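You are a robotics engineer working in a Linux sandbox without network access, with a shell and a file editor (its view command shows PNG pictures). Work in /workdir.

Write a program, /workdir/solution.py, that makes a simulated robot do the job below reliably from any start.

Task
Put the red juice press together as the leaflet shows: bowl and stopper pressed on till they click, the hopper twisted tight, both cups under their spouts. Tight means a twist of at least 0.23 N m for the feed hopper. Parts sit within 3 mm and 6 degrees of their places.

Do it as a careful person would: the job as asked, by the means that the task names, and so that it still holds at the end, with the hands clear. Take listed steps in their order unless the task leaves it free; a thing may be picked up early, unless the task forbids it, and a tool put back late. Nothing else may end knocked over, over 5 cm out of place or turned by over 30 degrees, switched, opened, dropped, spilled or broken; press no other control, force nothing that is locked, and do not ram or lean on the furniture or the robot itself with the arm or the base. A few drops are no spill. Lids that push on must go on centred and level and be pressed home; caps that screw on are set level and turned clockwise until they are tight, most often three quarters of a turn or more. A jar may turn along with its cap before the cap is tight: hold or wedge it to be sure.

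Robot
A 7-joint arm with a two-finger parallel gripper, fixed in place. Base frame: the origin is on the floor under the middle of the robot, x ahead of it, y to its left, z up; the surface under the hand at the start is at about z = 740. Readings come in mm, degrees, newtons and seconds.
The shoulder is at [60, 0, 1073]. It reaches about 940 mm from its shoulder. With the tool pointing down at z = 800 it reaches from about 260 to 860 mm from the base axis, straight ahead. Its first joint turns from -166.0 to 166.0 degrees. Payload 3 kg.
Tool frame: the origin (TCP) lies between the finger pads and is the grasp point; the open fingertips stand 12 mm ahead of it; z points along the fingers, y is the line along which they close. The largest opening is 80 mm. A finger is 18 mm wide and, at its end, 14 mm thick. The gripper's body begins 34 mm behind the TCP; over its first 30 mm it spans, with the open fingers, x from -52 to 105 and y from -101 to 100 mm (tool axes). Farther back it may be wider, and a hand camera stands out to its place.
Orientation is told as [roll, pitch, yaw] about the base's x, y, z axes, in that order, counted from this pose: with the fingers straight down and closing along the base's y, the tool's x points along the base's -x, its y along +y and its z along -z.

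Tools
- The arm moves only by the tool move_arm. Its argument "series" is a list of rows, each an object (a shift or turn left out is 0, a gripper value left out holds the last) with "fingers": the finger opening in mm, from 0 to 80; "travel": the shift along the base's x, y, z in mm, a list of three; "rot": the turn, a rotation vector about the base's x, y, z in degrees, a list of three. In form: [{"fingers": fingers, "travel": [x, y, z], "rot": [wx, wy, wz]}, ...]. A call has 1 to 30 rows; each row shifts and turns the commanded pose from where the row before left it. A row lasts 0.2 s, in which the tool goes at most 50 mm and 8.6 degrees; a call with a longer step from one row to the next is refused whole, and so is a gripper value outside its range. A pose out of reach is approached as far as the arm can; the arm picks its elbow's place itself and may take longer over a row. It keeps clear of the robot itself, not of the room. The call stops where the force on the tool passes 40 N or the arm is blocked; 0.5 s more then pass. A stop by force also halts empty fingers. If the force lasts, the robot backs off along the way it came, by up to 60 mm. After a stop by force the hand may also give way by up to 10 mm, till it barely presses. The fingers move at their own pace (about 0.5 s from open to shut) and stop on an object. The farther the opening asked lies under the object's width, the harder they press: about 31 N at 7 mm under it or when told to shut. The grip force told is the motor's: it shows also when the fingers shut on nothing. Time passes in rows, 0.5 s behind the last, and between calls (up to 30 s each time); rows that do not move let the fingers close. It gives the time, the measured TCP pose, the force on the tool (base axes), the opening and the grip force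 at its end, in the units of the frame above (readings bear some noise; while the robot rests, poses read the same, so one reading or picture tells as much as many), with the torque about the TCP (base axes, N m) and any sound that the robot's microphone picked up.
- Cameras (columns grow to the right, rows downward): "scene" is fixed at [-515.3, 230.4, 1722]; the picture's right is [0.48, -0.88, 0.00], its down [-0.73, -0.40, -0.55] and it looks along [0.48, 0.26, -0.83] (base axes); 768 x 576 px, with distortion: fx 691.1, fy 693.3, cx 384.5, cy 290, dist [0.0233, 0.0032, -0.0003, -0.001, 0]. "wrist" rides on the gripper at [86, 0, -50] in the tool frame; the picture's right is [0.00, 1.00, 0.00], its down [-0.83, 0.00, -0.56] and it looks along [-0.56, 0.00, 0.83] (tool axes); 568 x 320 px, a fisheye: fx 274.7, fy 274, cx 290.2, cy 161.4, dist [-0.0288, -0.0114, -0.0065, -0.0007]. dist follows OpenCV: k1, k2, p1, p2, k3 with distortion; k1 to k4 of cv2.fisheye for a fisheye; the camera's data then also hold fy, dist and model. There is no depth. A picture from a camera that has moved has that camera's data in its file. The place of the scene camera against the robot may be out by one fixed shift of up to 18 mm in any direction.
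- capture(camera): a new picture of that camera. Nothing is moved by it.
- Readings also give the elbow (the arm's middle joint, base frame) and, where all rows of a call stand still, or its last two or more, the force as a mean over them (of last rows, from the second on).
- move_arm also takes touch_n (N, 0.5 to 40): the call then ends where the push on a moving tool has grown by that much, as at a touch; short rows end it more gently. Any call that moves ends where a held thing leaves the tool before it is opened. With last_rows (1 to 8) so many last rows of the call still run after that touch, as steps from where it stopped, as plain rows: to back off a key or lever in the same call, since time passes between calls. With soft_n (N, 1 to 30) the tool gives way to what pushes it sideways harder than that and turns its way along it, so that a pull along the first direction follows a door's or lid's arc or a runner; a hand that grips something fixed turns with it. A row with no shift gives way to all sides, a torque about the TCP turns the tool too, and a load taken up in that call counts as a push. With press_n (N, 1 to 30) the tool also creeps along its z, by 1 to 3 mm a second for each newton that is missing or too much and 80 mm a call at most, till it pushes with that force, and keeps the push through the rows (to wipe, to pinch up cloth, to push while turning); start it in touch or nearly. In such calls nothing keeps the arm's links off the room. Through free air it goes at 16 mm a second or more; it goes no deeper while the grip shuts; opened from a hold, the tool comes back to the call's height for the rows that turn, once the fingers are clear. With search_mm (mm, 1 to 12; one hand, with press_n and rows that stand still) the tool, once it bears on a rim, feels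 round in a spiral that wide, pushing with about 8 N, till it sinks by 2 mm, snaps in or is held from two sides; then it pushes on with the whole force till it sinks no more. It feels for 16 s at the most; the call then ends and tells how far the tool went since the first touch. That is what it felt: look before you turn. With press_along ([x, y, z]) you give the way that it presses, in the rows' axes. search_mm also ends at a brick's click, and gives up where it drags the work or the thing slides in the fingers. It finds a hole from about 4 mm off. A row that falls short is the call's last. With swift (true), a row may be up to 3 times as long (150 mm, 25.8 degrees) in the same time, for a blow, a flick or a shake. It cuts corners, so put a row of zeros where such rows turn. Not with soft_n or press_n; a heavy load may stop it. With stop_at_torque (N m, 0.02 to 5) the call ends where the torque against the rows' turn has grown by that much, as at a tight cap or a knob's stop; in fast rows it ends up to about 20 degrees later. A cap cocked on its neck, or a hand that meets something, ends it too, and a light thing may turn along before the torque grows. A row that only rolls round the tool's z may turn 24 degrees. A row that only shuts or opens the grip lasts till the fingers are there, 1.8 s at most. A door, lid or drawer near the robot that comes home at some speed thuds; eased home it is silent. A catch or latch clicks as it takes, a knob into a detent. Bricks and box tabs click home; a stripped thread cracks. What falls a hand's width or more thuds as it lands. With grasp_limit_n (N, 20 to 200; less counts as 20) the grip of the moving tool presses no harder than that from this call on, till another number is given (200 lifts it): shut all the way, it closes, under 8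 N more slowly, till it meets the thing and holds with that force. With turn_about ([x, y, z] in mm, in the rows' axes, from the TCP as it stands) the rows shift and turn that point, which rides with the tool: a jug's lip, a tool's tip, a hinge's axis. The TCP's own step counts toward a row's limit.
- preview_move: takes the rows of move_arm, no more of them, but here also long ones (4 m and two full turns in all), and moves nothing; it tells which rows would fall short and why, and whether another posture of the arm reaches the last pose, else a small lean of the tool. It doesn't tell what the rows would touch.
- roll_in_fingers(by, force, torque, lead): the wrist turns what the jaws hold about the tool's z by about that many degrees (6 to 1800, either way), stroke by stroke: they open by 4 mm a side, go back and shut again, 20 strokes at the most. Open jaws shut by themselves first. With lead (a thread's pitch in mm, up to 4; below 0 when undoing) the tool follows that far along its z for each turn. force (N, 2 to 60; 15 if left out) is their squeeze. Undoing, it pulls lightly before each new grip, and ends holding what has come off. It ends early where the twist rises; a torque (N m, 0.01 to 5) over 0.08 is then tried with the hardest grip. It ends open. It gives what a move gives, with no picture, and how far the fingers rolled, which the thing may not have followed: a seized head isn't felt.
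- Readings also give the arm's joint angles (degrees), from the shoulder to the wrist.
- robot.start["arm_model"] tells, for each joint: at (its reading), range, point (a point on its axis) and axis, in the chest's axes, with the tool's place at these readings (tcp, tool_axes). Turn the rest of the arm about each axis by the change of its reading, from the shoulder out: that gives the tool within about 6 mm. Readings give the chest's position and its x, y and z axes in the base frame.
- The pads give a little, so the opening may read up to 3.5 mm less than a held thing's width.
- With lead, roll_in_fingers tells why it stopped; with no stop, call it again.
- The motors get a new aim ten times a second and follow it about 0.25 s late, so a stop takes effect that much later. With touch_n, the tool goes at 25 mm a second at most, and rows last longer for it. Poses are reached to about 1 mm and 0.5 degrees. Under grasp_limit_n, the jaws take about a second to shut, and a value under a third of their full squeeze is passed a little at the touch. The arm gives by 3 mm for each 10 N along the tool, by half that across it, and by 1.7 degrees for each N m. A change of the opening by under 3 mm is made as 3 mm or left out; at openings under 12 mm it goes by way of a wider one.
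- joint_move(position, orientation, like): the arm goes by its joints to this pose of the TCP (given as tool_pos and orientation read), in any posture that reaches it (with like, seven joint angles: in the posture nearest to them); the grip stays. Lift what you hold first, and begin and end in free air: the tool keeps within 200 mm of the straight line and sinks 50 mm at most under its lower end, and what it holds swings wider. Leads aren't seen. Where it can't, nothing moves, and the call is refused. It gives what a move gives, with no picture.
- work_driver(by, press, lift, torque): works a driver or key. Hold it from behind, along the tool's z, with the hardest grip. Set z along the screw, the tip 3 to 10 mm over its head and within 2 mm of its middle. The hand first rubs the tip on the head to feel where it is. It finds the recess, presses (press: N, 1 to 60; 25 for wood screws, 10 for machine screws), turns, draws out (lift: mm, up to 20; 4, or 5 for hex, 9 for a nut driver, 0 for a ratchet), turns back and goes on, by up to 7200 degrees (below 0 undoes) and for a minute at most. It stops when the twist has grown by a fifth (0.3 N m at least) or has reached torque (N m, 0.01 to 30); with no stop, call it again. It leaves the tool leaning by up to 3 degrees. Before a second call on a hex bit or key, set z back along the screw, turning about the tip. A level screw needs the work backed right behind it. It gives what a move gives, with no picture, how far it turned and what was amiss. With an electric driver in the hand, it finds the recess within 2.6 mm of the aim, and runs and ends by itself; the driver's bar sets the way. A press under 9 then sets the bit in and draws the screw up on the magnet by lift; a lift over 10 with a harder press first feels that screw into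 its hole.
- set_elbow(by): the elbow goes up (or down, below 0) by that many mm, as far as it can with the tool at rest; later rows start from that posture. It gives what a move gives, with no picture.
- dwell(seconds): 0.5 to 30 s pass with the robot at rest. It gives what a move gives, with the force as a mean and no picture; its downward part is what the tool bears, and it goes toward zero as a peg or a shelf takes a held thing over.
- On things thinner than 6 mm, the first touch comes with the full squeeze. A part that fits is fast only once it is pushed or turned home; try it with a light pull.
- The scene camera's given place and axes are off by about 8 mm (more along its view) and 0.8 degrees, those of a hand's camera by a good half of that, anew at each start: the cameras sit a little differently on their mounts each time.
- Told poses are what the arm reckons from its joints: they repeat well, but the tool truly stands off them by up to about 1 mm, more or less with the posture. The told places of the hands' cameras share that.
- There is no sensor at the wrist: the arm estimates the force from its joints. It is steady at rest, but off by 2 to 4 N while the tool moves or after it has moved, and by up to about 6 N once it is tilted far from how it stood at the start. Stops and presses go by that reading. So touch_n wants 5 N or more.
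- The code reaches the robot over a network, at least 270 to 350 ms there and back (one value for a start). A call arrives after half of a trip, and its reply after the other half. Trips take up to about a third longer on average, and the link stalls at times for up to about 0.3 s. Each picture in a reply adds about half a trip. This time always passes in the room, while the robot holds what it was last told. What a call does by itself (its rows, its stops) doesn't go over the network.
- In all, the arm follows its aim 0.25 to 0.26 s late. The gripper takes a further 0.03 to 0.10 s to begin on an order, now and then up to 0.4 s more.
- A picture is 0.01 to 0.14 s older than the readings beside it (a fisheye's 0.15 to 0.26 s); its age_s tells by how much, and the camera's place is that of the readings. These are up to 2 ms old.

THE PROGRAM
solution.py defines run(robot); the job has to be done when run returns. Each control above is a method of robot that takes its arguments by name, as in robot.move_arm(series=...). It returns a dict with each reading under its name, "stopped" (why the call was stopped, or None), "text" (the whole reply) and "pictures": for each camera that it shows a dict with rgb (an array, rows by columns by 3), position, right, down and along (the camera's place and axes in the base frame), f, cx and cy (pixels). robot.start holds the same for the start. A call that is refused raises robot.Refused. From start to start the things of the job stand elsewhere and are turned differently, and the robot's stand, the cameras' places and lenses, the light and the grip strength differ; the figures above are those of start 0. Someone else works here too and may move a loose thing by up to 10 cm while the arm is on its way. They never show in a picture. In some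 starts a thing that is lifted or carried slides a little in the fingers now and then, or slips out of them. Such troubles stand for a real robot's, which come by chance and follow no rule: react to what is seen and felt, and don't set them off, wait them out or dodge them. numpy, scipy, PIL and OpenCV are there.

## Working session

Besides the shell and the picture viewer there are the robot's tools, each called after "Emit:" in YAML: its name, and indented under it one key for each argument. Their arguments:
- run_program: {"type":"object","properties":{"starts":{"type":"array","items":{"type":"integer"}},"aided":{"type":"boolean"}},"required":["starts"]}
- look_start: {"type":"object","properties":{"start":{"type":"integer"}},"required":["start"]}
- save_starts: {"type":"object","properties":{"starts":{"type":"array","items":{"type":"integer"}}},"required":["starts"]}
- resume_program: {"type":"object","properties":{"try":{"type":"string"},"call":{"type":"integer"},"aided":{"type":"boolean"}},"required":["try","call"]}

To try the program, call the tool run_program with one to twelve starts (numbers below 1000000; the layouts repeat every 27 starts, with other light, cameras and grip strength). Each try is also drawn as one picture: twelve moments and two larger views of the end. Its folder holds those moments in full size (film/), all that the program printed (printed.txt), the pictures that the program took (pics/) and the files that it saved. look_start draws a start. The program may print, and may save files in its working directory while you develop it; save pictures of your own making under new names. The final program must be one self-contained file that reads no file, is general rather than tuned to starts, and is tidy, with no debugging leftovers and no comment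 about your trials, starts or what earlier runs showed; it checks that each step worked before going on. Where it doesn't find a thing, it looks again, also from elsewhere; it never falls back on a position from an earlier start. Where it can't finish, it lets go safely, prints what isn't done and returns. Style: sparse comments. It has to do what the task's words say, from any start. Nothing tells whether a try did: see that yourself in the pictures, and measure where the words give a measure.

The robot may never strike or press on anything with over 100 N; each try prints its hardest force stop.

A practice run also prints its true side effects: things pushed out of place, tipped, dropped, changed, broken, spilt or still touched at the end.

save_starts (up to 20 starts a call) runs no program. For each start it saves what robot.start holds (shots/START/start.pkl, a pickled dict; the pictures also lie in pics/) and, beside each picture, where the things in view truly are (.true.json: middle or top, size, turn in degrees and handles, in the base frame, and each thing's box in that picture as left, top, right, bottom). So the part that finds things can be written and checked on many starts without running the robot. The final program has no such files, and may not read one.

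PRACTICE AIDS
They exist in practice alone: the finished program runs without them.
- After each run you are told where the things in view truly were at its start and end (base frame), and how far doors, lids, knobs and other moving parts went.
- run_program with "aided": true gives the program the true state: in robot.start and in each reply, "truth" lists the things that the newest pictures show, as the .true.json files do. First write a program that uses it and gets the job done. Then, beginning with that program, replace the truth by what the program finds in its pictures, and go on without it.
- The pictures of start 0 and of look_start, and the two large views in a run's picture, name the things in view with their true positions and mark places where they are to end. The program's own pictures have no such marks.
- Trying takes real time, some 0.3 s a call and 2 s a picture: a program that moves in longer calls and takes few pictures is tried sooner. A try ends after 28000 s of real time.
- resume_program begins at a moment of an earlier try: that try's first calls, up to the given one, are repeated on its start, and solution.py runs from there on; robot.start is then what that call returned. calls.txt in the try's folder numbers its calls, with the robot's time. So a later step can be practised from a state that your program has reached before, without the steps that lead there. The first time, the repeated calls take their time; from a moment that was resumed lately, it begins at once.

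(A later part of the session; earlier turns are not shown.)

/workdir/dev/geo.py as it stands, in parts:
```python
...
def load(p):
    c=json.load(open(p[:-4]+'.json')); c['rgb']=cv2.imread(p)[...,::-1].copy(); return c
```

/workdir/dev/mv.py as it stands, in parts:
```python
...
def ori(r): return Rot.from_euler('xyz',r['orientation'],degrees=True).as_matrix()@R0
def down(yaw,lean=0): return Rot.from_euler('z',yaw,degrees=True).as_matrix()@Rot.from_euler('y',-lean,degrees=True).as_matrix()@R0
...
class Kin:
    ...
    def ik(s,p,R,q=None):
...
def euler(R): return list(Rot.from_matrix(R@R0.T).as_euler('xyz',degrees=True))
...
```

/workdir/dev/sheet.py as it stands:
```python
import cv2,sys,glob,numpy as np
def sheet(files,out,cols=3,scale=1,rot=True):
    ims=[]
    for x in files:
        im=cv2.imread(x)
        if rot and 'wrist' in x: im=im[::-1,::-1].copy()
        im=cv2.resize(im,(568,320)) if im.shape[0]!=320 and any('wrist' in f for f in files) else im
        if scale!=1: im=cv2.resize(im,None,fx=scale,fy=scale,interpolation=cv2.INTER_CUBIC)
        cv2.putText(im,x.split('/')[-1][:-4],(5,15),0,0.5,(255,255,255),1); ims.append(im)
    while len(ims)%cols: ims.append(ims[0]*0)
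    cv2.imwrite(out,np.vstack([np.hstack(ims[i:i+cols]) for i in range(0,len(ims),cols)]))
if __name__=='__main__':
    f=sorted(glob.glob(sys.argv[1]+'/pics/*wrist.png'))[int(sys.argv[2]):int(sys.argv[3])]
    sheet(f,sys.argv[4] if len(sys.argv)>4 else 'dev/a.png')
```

View /workdir/dev/a.png

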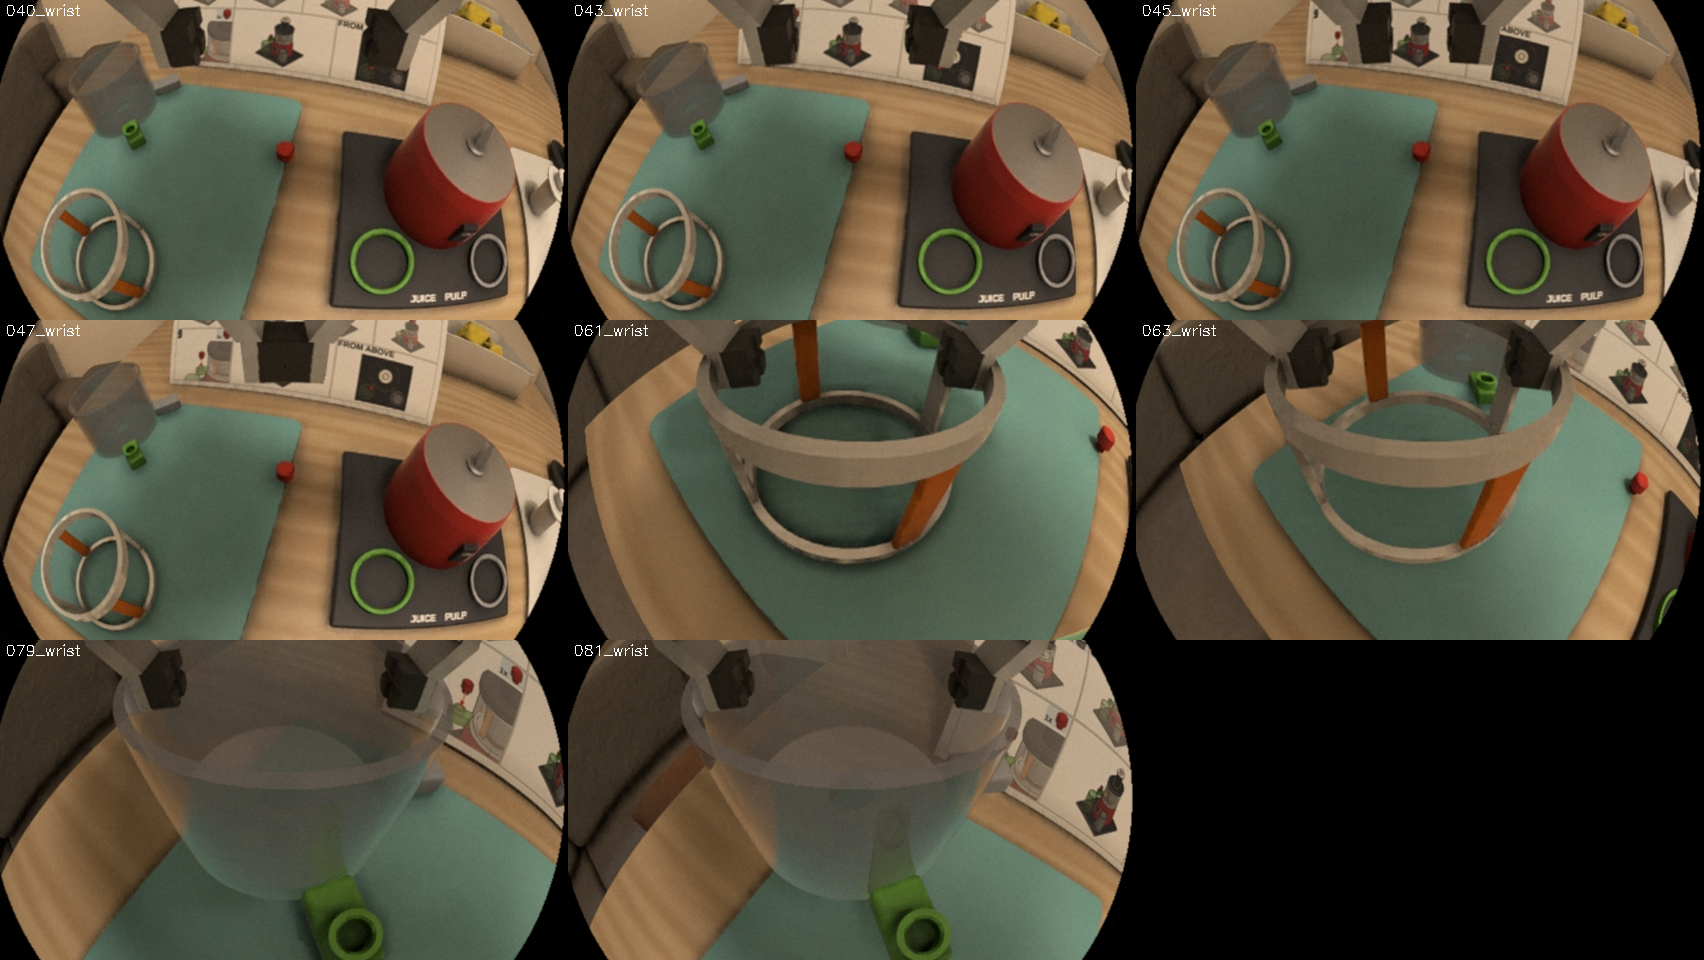

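```bash
cd /workdir && cat >> dev/mv.py <<'E'

STD={'stopped','text','time','tool_pos','orientation','ft_force','torque','opening','grasp_force','joint angles','elbow',"joints allow a turn about the tool's z of",'chest position','chest axes','truth','pictures','mean force'}
class Arm2:
    def __init__(s,robot):
        s.r=robot; s.last=robot.start; s.p=np.array(s.last['tool_pos']); s.R=ori(s.last); s.n=0
    def note(s,tag,r,rebase=False):
        s.last=r; s.n+=1
        if r['stopped'] or rebase or np.linalg.norm(s.p-r['tool_pos'])>4: s.p=np.array(r['tool_pos']); s.R=ori(r)
        print(s.n,tag,'->',r['tool_pos'],r['orientation'],'F',r['ft_force'],r['torque'],r['opening'],r['grasp_force'],'|',r['stopped'],{k:v for k,v in r.items() if k not in STD})
        return r
    def go(s,p,R=None,step=45,fingers=None,**kw):
        R=s.R if R is None else R; p=np.array(p,float)
        d=p-s.p; w=Rot.from_matrix(R@s.R.T).as_rotvec(degrees=True)
        n=int(max(1,np.ceil(np.linalg.norm(d)/step),np.ceil(np.linalg.norm(w)/8.4)))
        row={'travel':list(d/n),'rot':list(w/n)}
        if fingers is not None: row['fingers']=fingers
        s.p,s.R=p,R
        return s.note(f'go {p.round(1)} {kw}',s.r.move_arm(series=[row]*n,**kw))
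    def z(s,z,**kw): return s.go([s.p[0],s.p[1],z],**kw)
    def grip(s,f,**kw): return s.note(f'grip {f}',s.r.move_arm(series=[{'fingers':f}],**kw))
    def rows(s,rows,**kw): return s.note(f'rows {rows[0]} x{len(rows)} {kw}',s.r.move_arm(series=rows,**kw),True)
    def jm(s,kin,p,R):
        q,e=kin.ik(np.array(p,float),R)
        try: r=s.r.joint_move(position=list(map(float,p)),orientation=euler(R),like=list(q))
        except s.r.Refused as x: print('refused',x); return s.go(p,R)
        s.p,s.R=np.array(p,float),R
        return s.note(f'jm {np.round(p,1)} {q.round()} {r["joint angles"]}',r)
    def cap(s,cam,*names):
        r=s.r.capture(camera=cam); s.n+=1
        for t in r.get('truth',[]):
            if any(n in t['name'] for n in names): print('     ',t)
        return r
E
cat > solution.py <<'E'
import sys,time,os
sys.path.insert(0,'/workdir/dev')
from mv import *
np.set_printoptions(suppress=True,precision=2)
def run(robot):
    a=Arm2(robot); kin=Kin(robot.start)
    ax=np.array([65,515.4]); my=0.45
    def M(x,y): return ax+Rot.from_euler('z',my,degrees=True).apply([x,y,0])[:2]
    def over(p,z,yaw,f=None):
        a.z(max(a.p[2],z)); a.go([*p,a.p[2]],down(yaw),fingers=f); a.z(z)
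    for name,p,q,y0,y1 in (('juice',(-142.5,318),M(-68,-82),110,50),('pulp',(472.2,318),M(68,-82),40,130)):
        over(p,930,y0,80); a.z(813); a.grip(50); a.z(930); a.cap('wrist',name)
        over(q,930,y1); a.z(830); a.cap('wrist',name); a.z(808,step=2,touch_n=6); a.grip(75); a.z(930); a.cap('wrist',name)
    over((-354.8,582.8),900,165,55); a.z(824); a.grip(80); a.z(980); a.cap('wrist','bowl')
    over(ax,980,165-87.5+my); a.cap('wrist','bowl'); a.z(925,step=10,touch_n=6); a.z(908,step=2,touch_n=6); a.cap('wrist','bowl')
    for f in (10,20,30):
        r=a.rows([{}]*5,press_n=f)
    print(r['text'])
    a.cap('scene','bowl','motor')
    a.z(a.p[2]+10,step=1,touch_n=6)
    a.grip(50); a.z(1000); a.cap('wrist','bowl')
E
```

```text
(no output)
```

Emit:
run_program:
  starts: [0]
  aided: true

```text
start 0: the program ran to its end; ended at 75 s after 54 calls; force stops 0; side effects: none; picture: runs/008_start0/film.png
truly, at the start (base frame, mm): juicer motor middle [65.0, 488.0, 804.0], turned 0.0 degrees; juice cup middle [-143.0, 318.0, 784.0], turned -90.0 degrees; pulp cup middle [472.0, 318.0, 784.0], turned 161.0 degrees; wiper cage middle [-259.0, 378.0, 782.0], turned 67.0 degrees; strainer basket middle [460.0, 453.0, 785.0], turned -175.0 degrees; auger middle [308.0, 397.0, 784.0], turned 94.0 degrees; pusher middle [273.0, 516.0, 788.0], turned -91.0 degrees; juicing bowl middle [-344.0, 583.0, 789.0], turned 87.0 degrees; feed hopper middle [457.0, 620.0, 785.0], turned -53.0 degrees; spout stopper middle [-109.0, 535.0, 759.0], turned 116.0 degrees; white draining board middle [374.0, 447.0, 744.0], turned -2.0 degrees
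truly, at the end (base frame, mm): juicer motor middle [65.0, 488.0, 804.0], turned 0.0 degrees; juice cup middle [-143.0, 318.0, 784.0], turned -90.0 degrees; pulp cup middle [82.0, 417.0, 784.0], turned -67.0 degrees; wiper cage middle [-259.0, 378.0, 782.0], turned 67.0 degrees; strainer basket middle [460.0, 453.0, 785.0], turned -175.0 degrees; auger middle [308.0, 397.0, 784.0], turned 94.0 degrees; pusher middle [273.0, 516.0, 788.0], turned -91.0 degrees; juicing bowl middle [65.0, 504.0, 879.0], turned 1.0 degrees; feed hopper middle [457.0, 620.0, 785.0], turned -53.0 degrees; spout stopper middle [-109.0, 535.0, 759.0], turned 116.0 degrees; juicer leaflet middle [-114.0, 779.0, 873.0], turned -4.0 degrees; white draining board middle [374.0, 447.0, 744.0], turned -2.0 degrees; teal draining board middle [-252.0, 472.0, 744.0], turned -4.0 degrees
.0, 78.2] F [-0.1, -0.1, 2.1] [-0.06, 0.04, 0.12] 75.8 0.1 | stopped in row 7: the force on the tool changed by as much as was asked; the commanded pose now lies on the row's line, as far along as the tool got {'stopped in row 7': "the force on the tool changed by as much as was asked; the commanded pose now lies on the row's line, as far along as the tool got"}
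      {'name': 'juicing bowl', 'centre': [65.0, 504.0, 881.0], 'size': [137.0, 135.0, 82.0], 'yaw': 0.0, 'tilt': 1, 'foot_top_z': [839.0, 923.0]}
47 rows {} x5 {'press_n': 10} -> [64.6, 515.1, 916.2] [0.0, -0.1, 78.3] F [-2.2, -4.3, 11.3] [-0.16, -0.17, 0.1] 75.8 0.1 | None {}
48 rows {} x5 {'press_n': 20} -> [63.9, 514.4, 914.9] [0.0, -0.2, 78.4] F [-1.7, -7.8, 18.3] [-0.12, -0.11, 0.09] 75.8 0.0 | None {'heard': 'snap'}
49 rows {} x5 {'press_n': 30} -> [64.0, 514.4, 914.9] [0.0, -0.2, 78.4] F [-3.4, -13.2, 30.2] [-0.23, -0.1, 0.2] 75.8 0.0 | None {}
time: 70.9
tool_pos: [64.0, 514.4, 914.9]
orientation: [0.0, -0.2, 78.4]
ft_force: [-3.4, -13.2, 30.2]
mean force: [-3.36, -12.85, 29.15]
torque: [-0.23, -0.1, 0.2]
opening: 75.8
grasp_force: 0.0
joint angles: [109.8, 8.6, -20.1, 134.1, 4.8, 37.8, 7.7]
elbow: [45.0, 125.7, 1374.0]
joints allow a turn about the tool's z of: [130.0, -220.0]
chest position: [-0.1, -0.9, 1073.0]
chest axes: [[1.0, 0.0, 0.0002], [0.0, 1.0, 0.0009], [-0.0002, -0.0009, 1.0]]
      {'name': 'juicer motor', 'centre': [65.0, 488.0, 804.0], 'size': [224.0, 200.0, 129.0], 'yaw': 0.0, 'tilt': 0, 'foot_top_z': [740.0, 869.0]}
      {'name': 'juicing bowl', 'centre': [65.0, 504.0, 879.0], 'size': [137.0, 135.0, 82.0], 'yaw': 1.0, 'tilt': 0, 'foot_top_z': [838.0, 920.0]}
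51 go [ 64.  514.4 924.9] {'touch_n': 6} -> [64.0, 514.4, 914.9] [0.0, -0.2, 78.4] F [-2.1, -1.4, 3.7] [-0.12, 0.01, 0.08] 75.8 0.1 | stopped in row 2: the force on the tool changed by as much as was asked; the commanded pose now lies on the row's line, as far along as the tool got {'stopped in row 2': "the force on the tool changed by as much as was asked; the commanded pose now lies on the row's line, as far along as the tool got"}
52 grip 50 -> [65.6, 514.6, 914.7] [-0.2, 0.1, 78.0] F [0.7, 1.1, 1.1] [-0.18, 0.18, 0.05] 50.0 0.1 | None {}
53 go [  64.   514.4 1000. ] {} -> [65.5, 514.8, 1000.5] [-0.2, 0.0, 78.0] F [0.5, 1.2, -0.6] [-0.06, 0.06, -0.14] 50.0 0.0 | None {}
      {'name': 'juicing bowl', 'centre': [65.0, 504.0, 879.0], 'size': [137.0, 135.0, 82.0], 'yaw': 1.0, 'tilt': 0, 'foot_top_z': [838.0, 920.0]}
```

```bash
cd /workdir && sed -i "s/{k:v for k,v in r.items() if k not in STD})/{k:v for k,v in r.items() if k not in STD and not k.startswith('stopped')})/; s/'|',r\['stopped'\],/'|',(r['stopped'] or '')[:60],/" dev/mv.py; head -52 runs/008_start0/printed.txt | cut -c1-230;  python3 dev/sheet.py runs/008_start0 1 13 dev/a.png
```

```text
1 go [ 334.   398.6 1061.8] {} -> [334.0, 398.6, 1061.8] [0.0, 0.0, 0.0] F [0.1, 0.0, 0.0] [0.0, 0.02, -0.02] 79.9 0.0 | None {}
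2 go [-142.5  318.  1061.8] {} -> [-109.6, 322.6, 1061.4] [0.0, -0.1, 102.6] F [1.1, 0.7, 0.9] [-0.03, 0.13, -0.02] 79.9 0.1 | None {'out of reach, approached as far as the arm can': "row 14 (row 14: the arm would meet the robot's
3 go [-109.6  322.6  930. ] {} -> [-109.7, 323.2, 952.4] [0.0, -0.1, 102.5] F [0.1, 0.9, 1.1] [-0.1, -0.02, 0.11] 79.9 0.1 | None {'out of reach, approached as far as the arm can': "row 3 (row 3: the arm would meet the robot's bod
4 go [-109.7  323.2  813. ] {} -> [-109.5, 323.0, 951.2] [0.0, -0.2, 102.5] F [-0.2, 1.1, 1.1] [-0.15, 0.06, 0.18] 79.9 0.0 | None {'out of reach, approached as far as the arm can': "row 1 (row 1: the arm would meet the robot's bo
5 grip 50 -> [-109.5, 323.0, 951.2] [0.0, -0.2, 102.5] F [-0.1, 1.3, 1.2] [-0.16, 0.07, 0.16] 50.0 0.0 | None {}
6 go [-109.5  323.   930. ] {} -> [-109.5, 323.0, 951.2] [0.0, -0.2, 102.5] F [-0.2, 1.1, 1.3] [-0.16, 0.07, 0.17] 50.0 0.1 | None {'out of reach, approached as far as the arm can': "row 1 (row 1: the arm would meet the robot's bo
      {'name': 'juicer motor', 'centre': [65.0, 488.0, 804.0], 'size': [224.0, 200.0, 129.0], 'yaw': 0.0, 'tilt': 0, 'foot_top_z': [740.0, 869.0]}
      {'name': 'juice cup', 'centre': [-143.0, 318.0, 784.0], 'size': [58.0, 58.0, 72.0], 'yaw': -90.0, 'tilt': 0, 'foot_top_z': [748.0, 820.0]}
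8 go [-109.5  323.   951.2] {} -> [-109.5, 323.0, 951.2] [0.0, -0.2, 102.5] F [-0.1, 1.1, 1.0] [-0.15, 0.07, 0.14] 50.0 0.0 | None {}
9 go [ -2.4 432.9 951.2] {} -> [-2.2, 433.2, 951.0] [0.0, 0.2, 49.7] F [-0.9, 1.2, 0.1] [-0.29, -0.32, -0.11] 50.0 0.1 | None {}
10 go [ -2.4 432.9 930. ] {} -> [-2.0, 433.3, 929.8] [0.0, 0.1, 49.9] F [-0.7, 1.4, 1.2] [-0.08, -0.09, 0.05] 50.0 0.0 | None {}
11 go [ -2.4 432.9 830. ] {} -> [-2.0, 432.5, 830.2] [0.1, 0.1, 49.8] F [0.4, 2.1, 1.2] [-0.24, 0.13, 0.02] 50.0 0.1 | None {}
      {'name': 'juicer motor', 'centre': [65.0, 488.0, 804.0], 'size': [224.0, 200.0, 129.0], 'yaw': 0.0, 'tilt': 0, 'foot_top_z': [740.0, 869.0]}
      {'name': 'juice cup', 'centre': [-143.0, 318.0, 784.0], 'size': [58.0, 58.0, 72.0], 'yaw': -90.0, 'tilt': 0, 'foot_top_z': [748.0, 820.0]}
      {'name': 'juicer leaflet', 'centre': [-114.0, 779.0, 873.0], 'size': [420.0, 193.0, 265.0], 'yaw': -4.0, 'tilt': 0, 'foot_top_z': [740.0, 1005.0]}
13 go [ -2.4 432.9 808. ] {'touch_n': 6} -> [-2.1, 432.8, 808.3] [0.0, 0.1, 49.9] F [-0.5, 1.2, 1.9] [-0.22, 0.04, 0.16] 50.0 0.0 | None {}
14 grip 75 -> [-2.2, 432.8, 808.4] [0.0, 0.0, 49.9] F [-0.6, 1.1, 1.9] [-0.23, 0.03, 0.15] 75.1 0.0 | None {}
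15 go [ -2.4 432.9 930. ] {} -> [-2.4, 432.6, 929.5] [-0.1, 0.0, 49.9] F [0.6, 1.6, -0.8] [-0.24, 0.14, -0.08] 75.1 0.1 | None {}
      {'name': 'juicer motor', 'centre': [65.0, 488.0, 804.0], 'size': [224.0, 200.0, 129.0], 'yaw': 0.0, 'tilt': 0, 'foot_top_z': [740.0, 869.0]}
      {'name': 'juice cup', 'centre': [-143.0, 318.0, 784.0], 'size': [58.0, 58.0, 72.0], 'yaw': -90.0, 'tilt': 0, 'foot_top_z': [748.0, 820.0]}
      {'name': 'juicer leaflet', 'centre': [-114.0, 779.0, 873.0], 'size': [420.0, 193.0, 265.0], 'yaw': -4.0, 'tilt': 0, 'foot_top_z': [740.0, 1005.0]}
17 go [ -2.4 432.9 930. ] {} -> [-2.1, 432.4, 929.9] [0.0, 0.0, 49.9] F [0.5, 1.3, -0.6] [-0.24, 0.07, -0.03] 75.1 0.1 | None {}
18 go [472.2 318.  930. ] {} -> [472.2, 318.2, 929.8] [0.4, 0.4, 40.2] F [-1.0, 1.4, 0.3] [-0.25, -0.22, -0.01] 79.9 0.2 | None {}
19 go [472.2 318.  930. ] {} -> [471.5, 318.4, 930.0] [0.2, 0.3, 40.1] F [-0.8, 1.7, 0.4] [-0.25, -0.21, 0.05] 79.9 0.0 | None {}
20 go [472.2 318.  813. ] {} -> [472.0, 317.8, 813.0] [0.2, 0.3, 40.1] F [1.6, 1.7, 1.6] [-0.25, 0.17, 0.17] 79.9 0.0 | None {}
21 grip 50 -> [471.8, 317.7, 812.7] [0.2, 0.3, 40.1] F [1.5, 1.7, 1.4] [-0.24, 0.18, 0.15] 56.4 31.0 | None {}
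22 go [472.2 318.  930. ] {} -> [471.6, 317.6, 929.4] [0.2, 0.3, 40.1] F [0.7, 1.1, -0.4] [-0.1, 0.21, -0.13] 56.4 31.0 | None {}
      {'name': 'pulp cup', 'centre': [472.0, 318.0, 901.0], 'size': [58.0, 58.0, 72.0], 'yaw': 162.0, 'tilt': 0, 'foot_top_z': [865.0, 937.0]}
24 go [472.2 318.  930. ] {} -> [471.8, 317.8, 929.4] [0.2, 0.3, 40.1] F [0.9, 1.1, -0.1] [-0.12, 0.24, -0.13] 56.4 30.8 | None {}
25 go [133.6 433.9 930. ] {} -> [132.2, 433.5, 930.0] [0.0, 0.5, 130.3] F [0.8, 1.6, 0.1] [-0.05, 0.02, 0.01] 49.6 0.0 | stopped in row 11: the held thing left the tool; the commanded pose is now the measured one {'heard': 'thud',
26 go [132.2 433.5 930. ] {} -> [132.3, 433.4, 930.0] [0.0, 0.4, 130.1] F [0.9, 1.7, 0.2] [-0.02, 0.09, -0.01] 49.6 0.1 | None {}
27 go [132.2 433.5 830. ] {} -> [133.0, 433.1, 830.1] [0.1, 0.4, 130.2] F [0.9, 0.3, 1.0] [-0.16, 0.1, 0.1] 49.6 0.1 | None {}
      {'name': 'pulp cup', 'centre': [85.0, 418.0, 784.0], 'size': [58.0, 58.0, 72.0], 'yaw': -66.0, 'tilt': 96, 'foot_top_z': [741.0, 828.0]}
29 go [132.2 433.5 808. ] {'touch_n': 6} -> [132.6, 434.1, 824.6] [0.1, 0.4, 130.2] F [0.8, 0.4, 2.8] [-0.18, 0.06, 0.04] 49.6 0.0 | stopped in row 5: the force on the tool changed by as much as was asked; the commanded pose now l
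30 grip 75 -> [132.6, 433.9, 824.6] [0.1, 0.4, 130.2] F [0.8, 0.7, 0.8] [-0.17, 0.05, 0.02] 74.5 0.0 | None {}
31 go [132.6 434.1 930. ] {} -> [132.5, 433.4, 930.3] [0.0, 0.4, 130.1] F [0.3, 0.9, 0.3] [-0.18, -0.04, -0.07] 74.5 0.1 | None {}
      {'name': 'pulp cup', 'centre': [82.0, 417.0, 784.0], 'size': [58.0, 58.0, 72.0], 'yaw': -67.0, 'tilt': 96, 'foot_top_z': [741.0, 827.0]}
33 go [132.6 434.1 930. ] {} -> [132.4, 433.5, 930.1] [0.1, 0.4, 130.2] F [0.2, 1.0, 0.5] [-0.16, -0.06, -0.09] 74.5 0.0 | None {}
34 go [-354.8  582.8  930. ] {} -> [-355.1, 581.5, 929.3] [0.0, 0.5, 165.1] F [0.5, 0.3, 0.2] [0.06, 0.07, 0.11] 54.4 0.1 | None {}
35 go [-354.8  582.8  900. ] {} -> [-354.9, 583.0, 900.6] [-0.2, 0.0, 165.1] F [0.2, 1.0, 0.2] [-0.3, -0.2, -0.11] 54.4 0.1 | None {}
36 go [-354.8  582.8  824. ] {} -> [-354.7, 582.7, 824.3] [-0.2, 0.1, 165.1] F [-0.7, 2.1, 0.6] [-0.28, -0.09, -0.11] 54.4 0.0 | None {}
37 grip 80 -> [-354.3, 582.7, 824.5] [-0.1, 0.0, 165.1] F [0.8, 3.3, 2.1] [-0.36, 0.04, 0.02] 76.2 0.1 | None {}
38 go [-354.8  582.8  980. ] {} -> [-354.5, 582.0, 978.3] [0.0, 0.2, 165.0] F [0.6, 2.2, -3.4] [-0.23, 0.17, 0.06] 76.2 0.0 | None {}
      {'name': 'juicing bowl', 'centre': [-344.0, 582.0, 944.0], 'size': [137.0, 135.0, 82.0], 'yaw': 87.0, 'tilt': 0, 'foot_top_z': [903.0, 985.0]}
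40 go [-354.8  582.8  980. ] {} -> [-354.4, 582.1, 979.2] [-0.1, 0.1, 165.1] F [0.7, 1.9, -2.8] [-0.34, 0.02, -0.01] 75.8 0.1 | None {}
41 go [ 65.  515.4 980. ] {} -> [65.4, 515.2, 979.3] [-0.1, 0.3, 78.0] F [0.2, 1.1, -1.2] [-0.13, -0.01, 0.1] 76.2 0.0 | None {}
42 go [ 65.  515.4 980. ] {} -> [64.9, 515.4, 979.4] [-0.3, 0.3, 78.3] F [-0.1, 1.0, -1.0] [-0.1, -0.02, 0.13] 76.2 0.1 | None {}
      {'name': 'juicing bowl', 'centre': [66.0, 505.0, 944.0], 'size': [137.0, 135.0, 82.0], 'yaw': 1.0, 'tilt': 0, 'foot_top_z': [902.0, 985.0]}
44 go [ 65.  515.4 925. ] {'touch_n': 6} -> [65.8, 515.6, 924.1] [-0.3, 0.3, 78.3] F [0.3, 0.9, -0.3] [-0.15, 0.02, 0.17] 76.2 0.1 | None {}
45 go [ 65.  515.4 908. ] {'touch_n': 6} -> [64.7, 515.2, 916.7] [0.0, 0.0, 78.2] F [-0.1, -0.1, 2.1] [-0.06, 0.04, 0.12] 75.8 0.1 | stopped in row 7: the force on the tool changed by as much as was asked; the commanded pose now l
      {'name': 'juicing bowl', 'centre': [65.0, 504.0, 881.0], 'size': [137.0, 135.0, 82.0], 'yaw': 0.0, 'tilt': 1, 'foot_top_z': [839.0, 923.0]}
47 rows {} x5 {'press_n': 10} -> [64.6, 515.1, 916.2] [0.0, -0.1, 78.3] F [-2.2, -4.3, 11.3] [-0.16, -0.17, 0.1] 75.8 0.1 | None {}
```

View /workdir/dev/a.png

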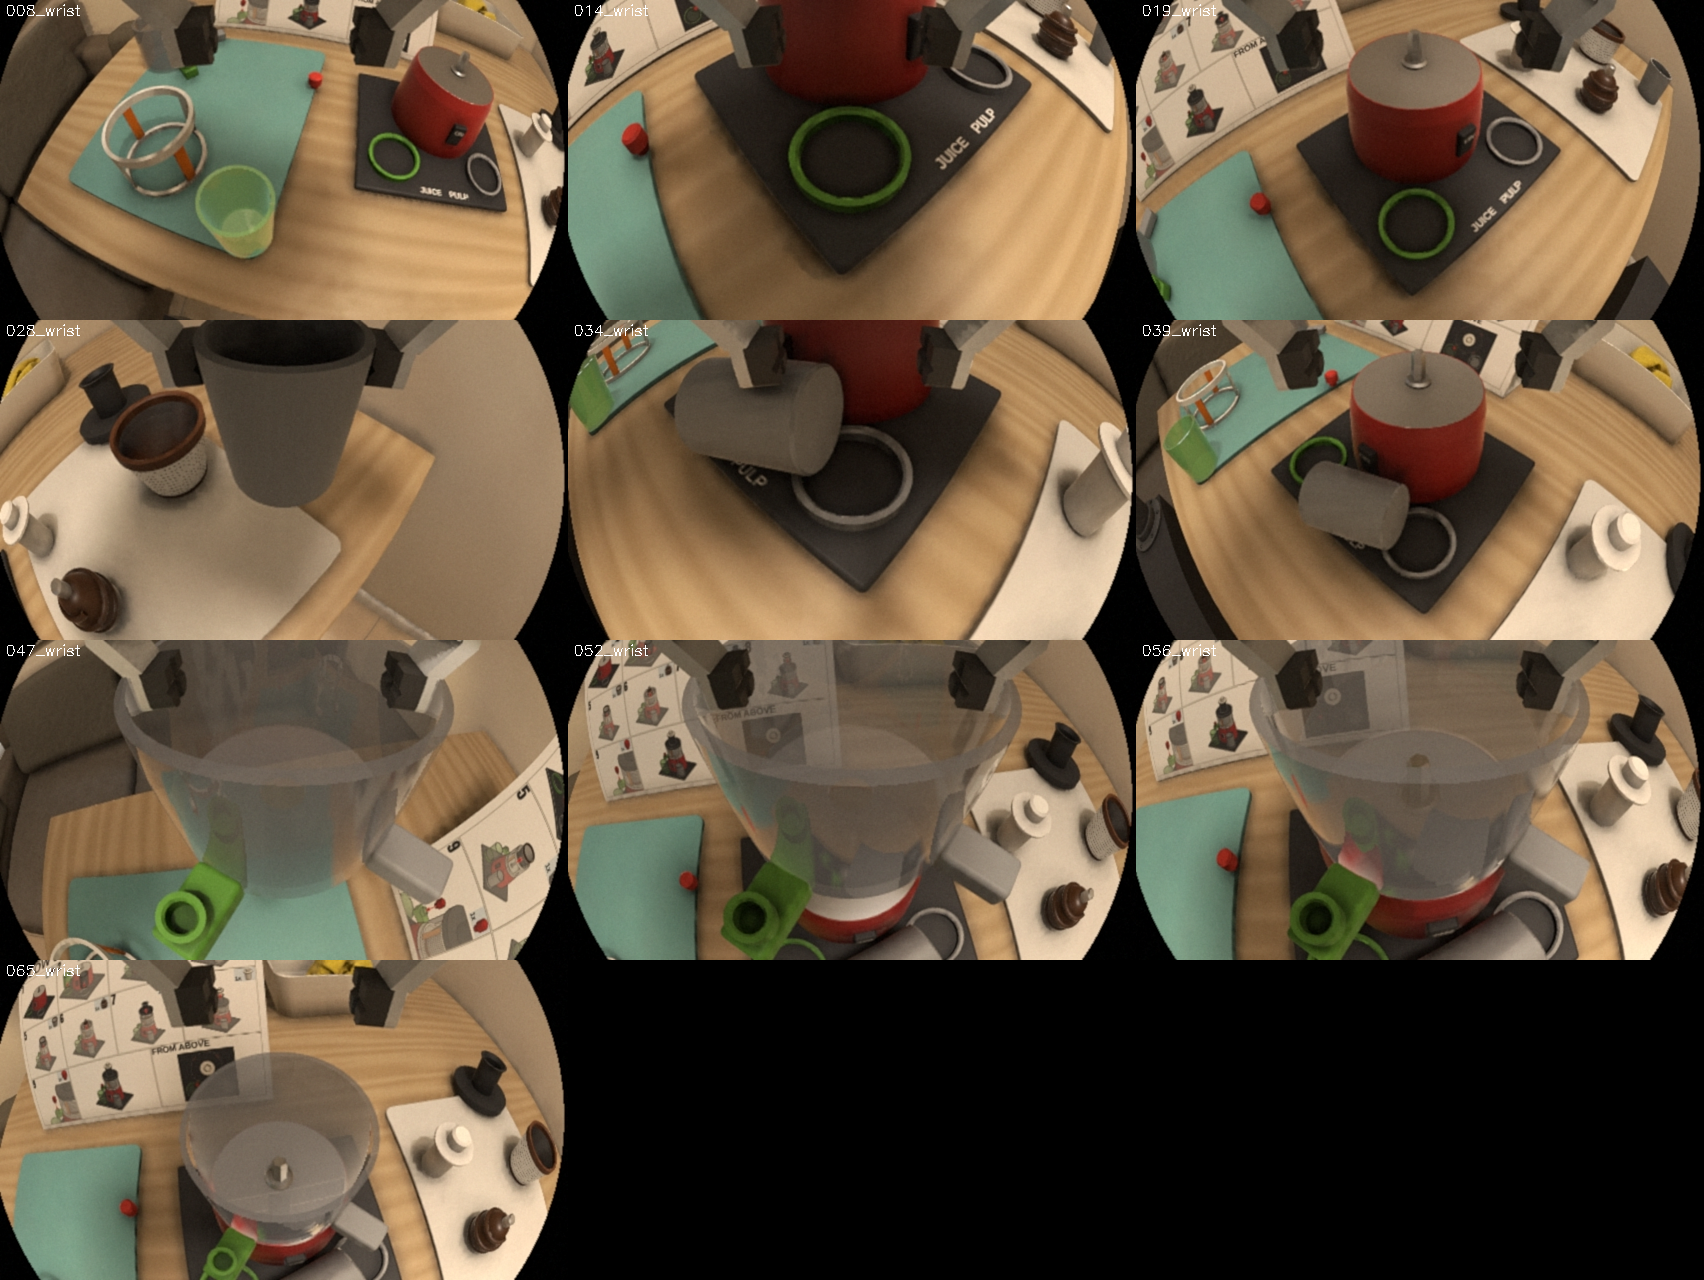

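```bash
cd /workdir && sed -n '2,3p' runs/008_start0/printed.txt; grep -n "held thing" runs/008_start0/printed.txt; tail -5 runs/008_start0/calls.txt; cat > solution.py <<'E'
import sys,time,os
sys.path.insert(0,'/workdir/dev')
from mv import *
import pickle
np.set_printoptions(suppress=True,precision=2)
def run(robot):
    print(robot.start.keys())
    a=Arm2(robot); kin=Kin(pickle.load(open('/workdir/shots/0/start.pkl','rb')))
    ax=np.array([65,515.4]); my=0.45
    def over(p,z,yaw,f=None):
        if z>a.p[2]: a.z(z)
        a.go([*p,a.p[2]],down(yaw),fingers=f)
        if z<a.p[2]: a.z(z)
    over((-258.7,378.8),880,130,50); a.z(812); a.grip(75); a.z(1000); a.cap('wrist','cage')
    over(ax,1000,90); a.cap('wrist','cage'); a.z(920,step=10,touch_n=6); a.z(900,step=2,touch_n=6); a.cap('wrist','cage'); a.grip(50); a.z(1000); a.cap('wrist','cage')
    over((459.9,452.7),900,50,35); a.z(818); a.grip(60); a.z(1010); a.cap('wrist','strainer')
    over(ax,1010,90); a.cap('wrist','strainer'); a.z(925,step=10,touch_n=6); a.z(900,step=2,touch_n=6); a.cap('wrist','strainer'); a.grip(35); a.z(1000); a.cap('wrist','strainer')
    over((308,397),900,60,35); a.z(817); a.grip(0); a.z(1000); a.cap('wrist','auger')
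    over(ax,1000,90); a.cap('wrist','auger'); a.z(950,step=10,touch_n=6); a.z(900,step=2,touch_n=6); a.cap('wrist','auger'); a.grip(30); a.z(1000); a.cap('wrist','auger')
    over((457.3,623),900,0,80); Rt=Rot.from_euler('x',-7.7,degrees=True).as_matrix(); p0=np.array([457.3,615,747.2])
    a.go(p0+Rt@[0,0,120],Rt@down(0)); a.go(p0+Rt@[0,0,54]); a.grip(0); a.z(1000); a.go(a.p,down(0)); a.cap('wrist','hopper')
    over(ax,1000,130); a.cap('wrist','hopper'); a.z(955,step=2,touch_n=6); a.cap('wrist','hopper'); a.cap('scene')
    for i in range(6):
        r=a.rows([{'rot':[0,0,-4]}]*6,press_n=8,stop_at_torque=0.3); a.cap('wrist','hopper','bowl')
        if r['stopped']: print(r['text']); break
E
```

```text
2 go [-142.5  318.  1061.8] {} -> [-109.6, 322.6, 1061.4] [0.0, -0.1, 102.6] F [1.1, 0.7, 0.9] [-0.03, 0.13, -0.02] 79.9 0.1 | None {'out of reach, approached as far as the arm can': "row 14 (row 14: the arm would meet the robot's body; short by 33.0 mm and 8.0 degrees)"}
3 go [-109.6  322.6  930. ] {} -> [-109.7, 323.2, 952.4] [0.0, -0.1, 102.5] F [0.1, 0.9, 1.1] [-0.1, -0.02, 0.11] 79.9 0.1 | None {'out of reach, approached as far as the arm can': "row 3 (row 3: the arm would meet the robot's body; short by 22.0 mm and 0.0 degrees)"}
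30:25 go [133.6 433.9 930. ] {} -> [132.2, 433.5, 930.0] [0.0, 0.5, 130.3] F [0.8, 1.6, 0.1] [-0.05, 0.02, 0.01] 49.6 0.0 | stopped in row 11: the held thing left the tool; the commanded pose is now the measured one {'heard': 'thud', 'stopped in row 11': 'the held thing left the tool; the commanded pose is now the measured one'}
50 71.2 s capture
51 72.4 s move_arm
52 73.6 s move_arm
53 74.8 s move_arm
54 75.1 s capture
```

Emit:
resume_program:
  try: "runs/008_start0"
  call: 53
  aided: true

```text
start 0: the program ran to its end; ended at 179 s after 63 calls; force stops 0; side effects: jc hopper is still touched; picture: runs/009_start0/film.png
truly, at the start (base frame, mm): juicer motor middle [65.0, 488.0, 804.0], turned 0.0 degrees; juice cup middle [-143.0, 318.0, 784.0], turned -90.0 degrees; pulp cup middle [472.0, 318.0, 784.0], turned 161.0 degrees; wiper cage middle [-259.0, 378.0, 782.0], turned 67.0 degrees; strainer basket middle [460.0, 453.0, 785.0], turned -175.0 degrees; auger middle [308.0, 397.0, 784.0], turned 94.0 degrees; pusher middle [273.0, 516.0, 788.0], turned -91.0 degrees; juicing bowl middle [-344.0, 583.0, 789.0], turned 87.0 degrees; feed hopper middle [457.0, 620.0, 785.0], turned -53.0 degrees; spout stopper middle [-109.0, 535.0, 759.0], turned 116.0 degrees; white draining board middle [374.0, 447.0, 744.0], turned -2.0 degrees
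truly, at the end (base frame, mm): juicer motor middle [65.0, 488.0, 804.0], turned 0.0 degrees; juice cup middle [-143.0, 318.0, 784.0], turned -90.0 degrees; pulp cup middle [82.0, 417.0, 784.0], turned -67.0 degrees; wiper cage middle [-259.0, 378.0, 782.0], turned 67.0 degrees; pusher middle [273.0, 516.0, 788.0], turned -91.0 degrees; juicing bowl middle [66.0, 504.0, 879.0], turned -1.0 degrees; feed hopper middle [66.0, 516.0, 949.0], turned -19.0 degrees; spout stopper middle [-109.0, 535.0, 759.0], turned 116.0 degrees; juicer leaflet middle [-114.0, 779.0, 873.0], turned -4.0 degrees; white draining board middle [374.0, 447.0, 744.0], turned -2.0 degrees; teal draining board middle [-252.0, 472.0, 744.0], turned -4.0 degrees
, 'size': [121.0, 121.0, 74.0], 'yaw': 76.0, 'tilt': 0, 'foot_top_z': [920.0, 995.0]}
56 rows {'rot': [0, 0, -4]} x6 {'press_n': 8, 'stop_at_torque': 0.3} -> [65.5, 516.0, 967.1] [-0.1, 0.0, 106.1] F [-1.2, 2.1, 6.0] [-0.19, 0.05, 0.12] 48.3 30.7 |  {'heard': 'pop'}
      {'name': 'juicing bowl', 'centre': [66.0, 504.0, 879.0], 'size': [137.0, 135.0, 82.0], 'yaw': -1.0, 'tilt': 0, 'foot_top_z': [838.0, 920.0]}
      {'name': 'feed hopper', 'centre': [66.0, 515.0, 951.0], 'size': [121.0, 121.0, 74.0], 'yaw': 52.0, 'tilt': 0, 'foot_top_z': [914.0, 988.0]}
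58 rows {'rot': [0, 0, -4]} x6 {'press_n': 8, 'stop_at_torque': 0.3} -> [65.7, 516.2, 966.6] [-0.1, 0.0, 82.0] F [-1.8, 1.5, 6.6] [-0.18, 0.08, 0.18] 48.3 30.8 |  {}
      {'name': 'juicing bowl', 'centre': [66.0, 504.0, 879.0], 'size': [137.0, 135.0, 82.0], 'yaw': -1.0, 'tilt': 0, 'foot_top_z': [838.0, 920.0]}
      {'name': 'feed hopper', 'centre': [66.0, 515.0, 950.0], 'size': [121.0, 121.0, 74.0], 'yaw': 28.0, 'tilt': 0, 'foot_top_z': [913.0, 987.0]}
60 rows {'rot': [0, 0, -4]} x6 {'press_n': 8, 'stop_at_torque': 0.3} -> [65.8, 516.1, 965.7] [-0.1, -0.1, 57.8] F [-0.5, -1.9, 6.8] [-0.13, 0.07, 0.01] 48.3 31.3 |  {}
      {'name': 'juicing bowl', 'centre': [66.0, 504.0, 879.0], 'size': [137.0, 135.0, 82.0], 'yaw': -1.0, 'tilt': 0, 'foot_top_z': [838.0, 920.0]}
      {'name': 'feed hopper', 'centre': [66.0, 515.0, 950.0], 'size': [121.0, 121.0, 74.0], 'yaw': 4.0, 'tilt': 0, 'foot_top_z': [913.0, 987.0]}
62 rows {'rot': [0, 0, -4]} x6 {'press_n': 8, 'stop_at_torque': 0.3} -> [65.9, 515.9, 964.9] [-0.1, -0.1, 34.8] F [-0.2, 1.1, 1.2] [-0.1, 0.04, 0.08] 48.3 31.2 | stopped in row 6: the torque grew by the amount asked; the c {}
      {'name': 'juicing bowl', 'centre': [66.0, 504.0, 879.0], 'size': [137.0, 135.0, 82.0], 'yaw': -1.0, 'tilt': 0, 'foot_top_z': [838.0, 920.0]}
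      {'name': 'feed hopper', 'centre': [66.0, 516.0, 949.0], 'size': [121.0, 121.0, 74.0], 'yaw': -19.0, 'tilt': 0, 'foot_top_z': [912.0, 986.0]}
time: 178.2
tool_pos: [65.9, 515.9, 964.9]
orientation: [-0.1, -0.1, 34.8]
ft_force: [-0.2, 1.1, 1.2]
torque: [-0.1, 0.04, 0.08]
opening: 48.3
grasp_force: 31.2
joint angles: [90.2, 2.8, -0.9, 132.1, -0.2, 45.1, 54.8]
elbow: [61.0, 98.0, 1384.9]
joints allow a turn about the tool's z of: [60.0, -260.0]
chest position: [0.0, 0.0, 1073.0]
chest axes: [[1.0, 0.0, 0.0], [0.0, 1.0, 0.0], [0.0, 0.0, 1.0]]
stopped in row 6: the torque grew by the amount asked; the commanded pose is now the measured one
```

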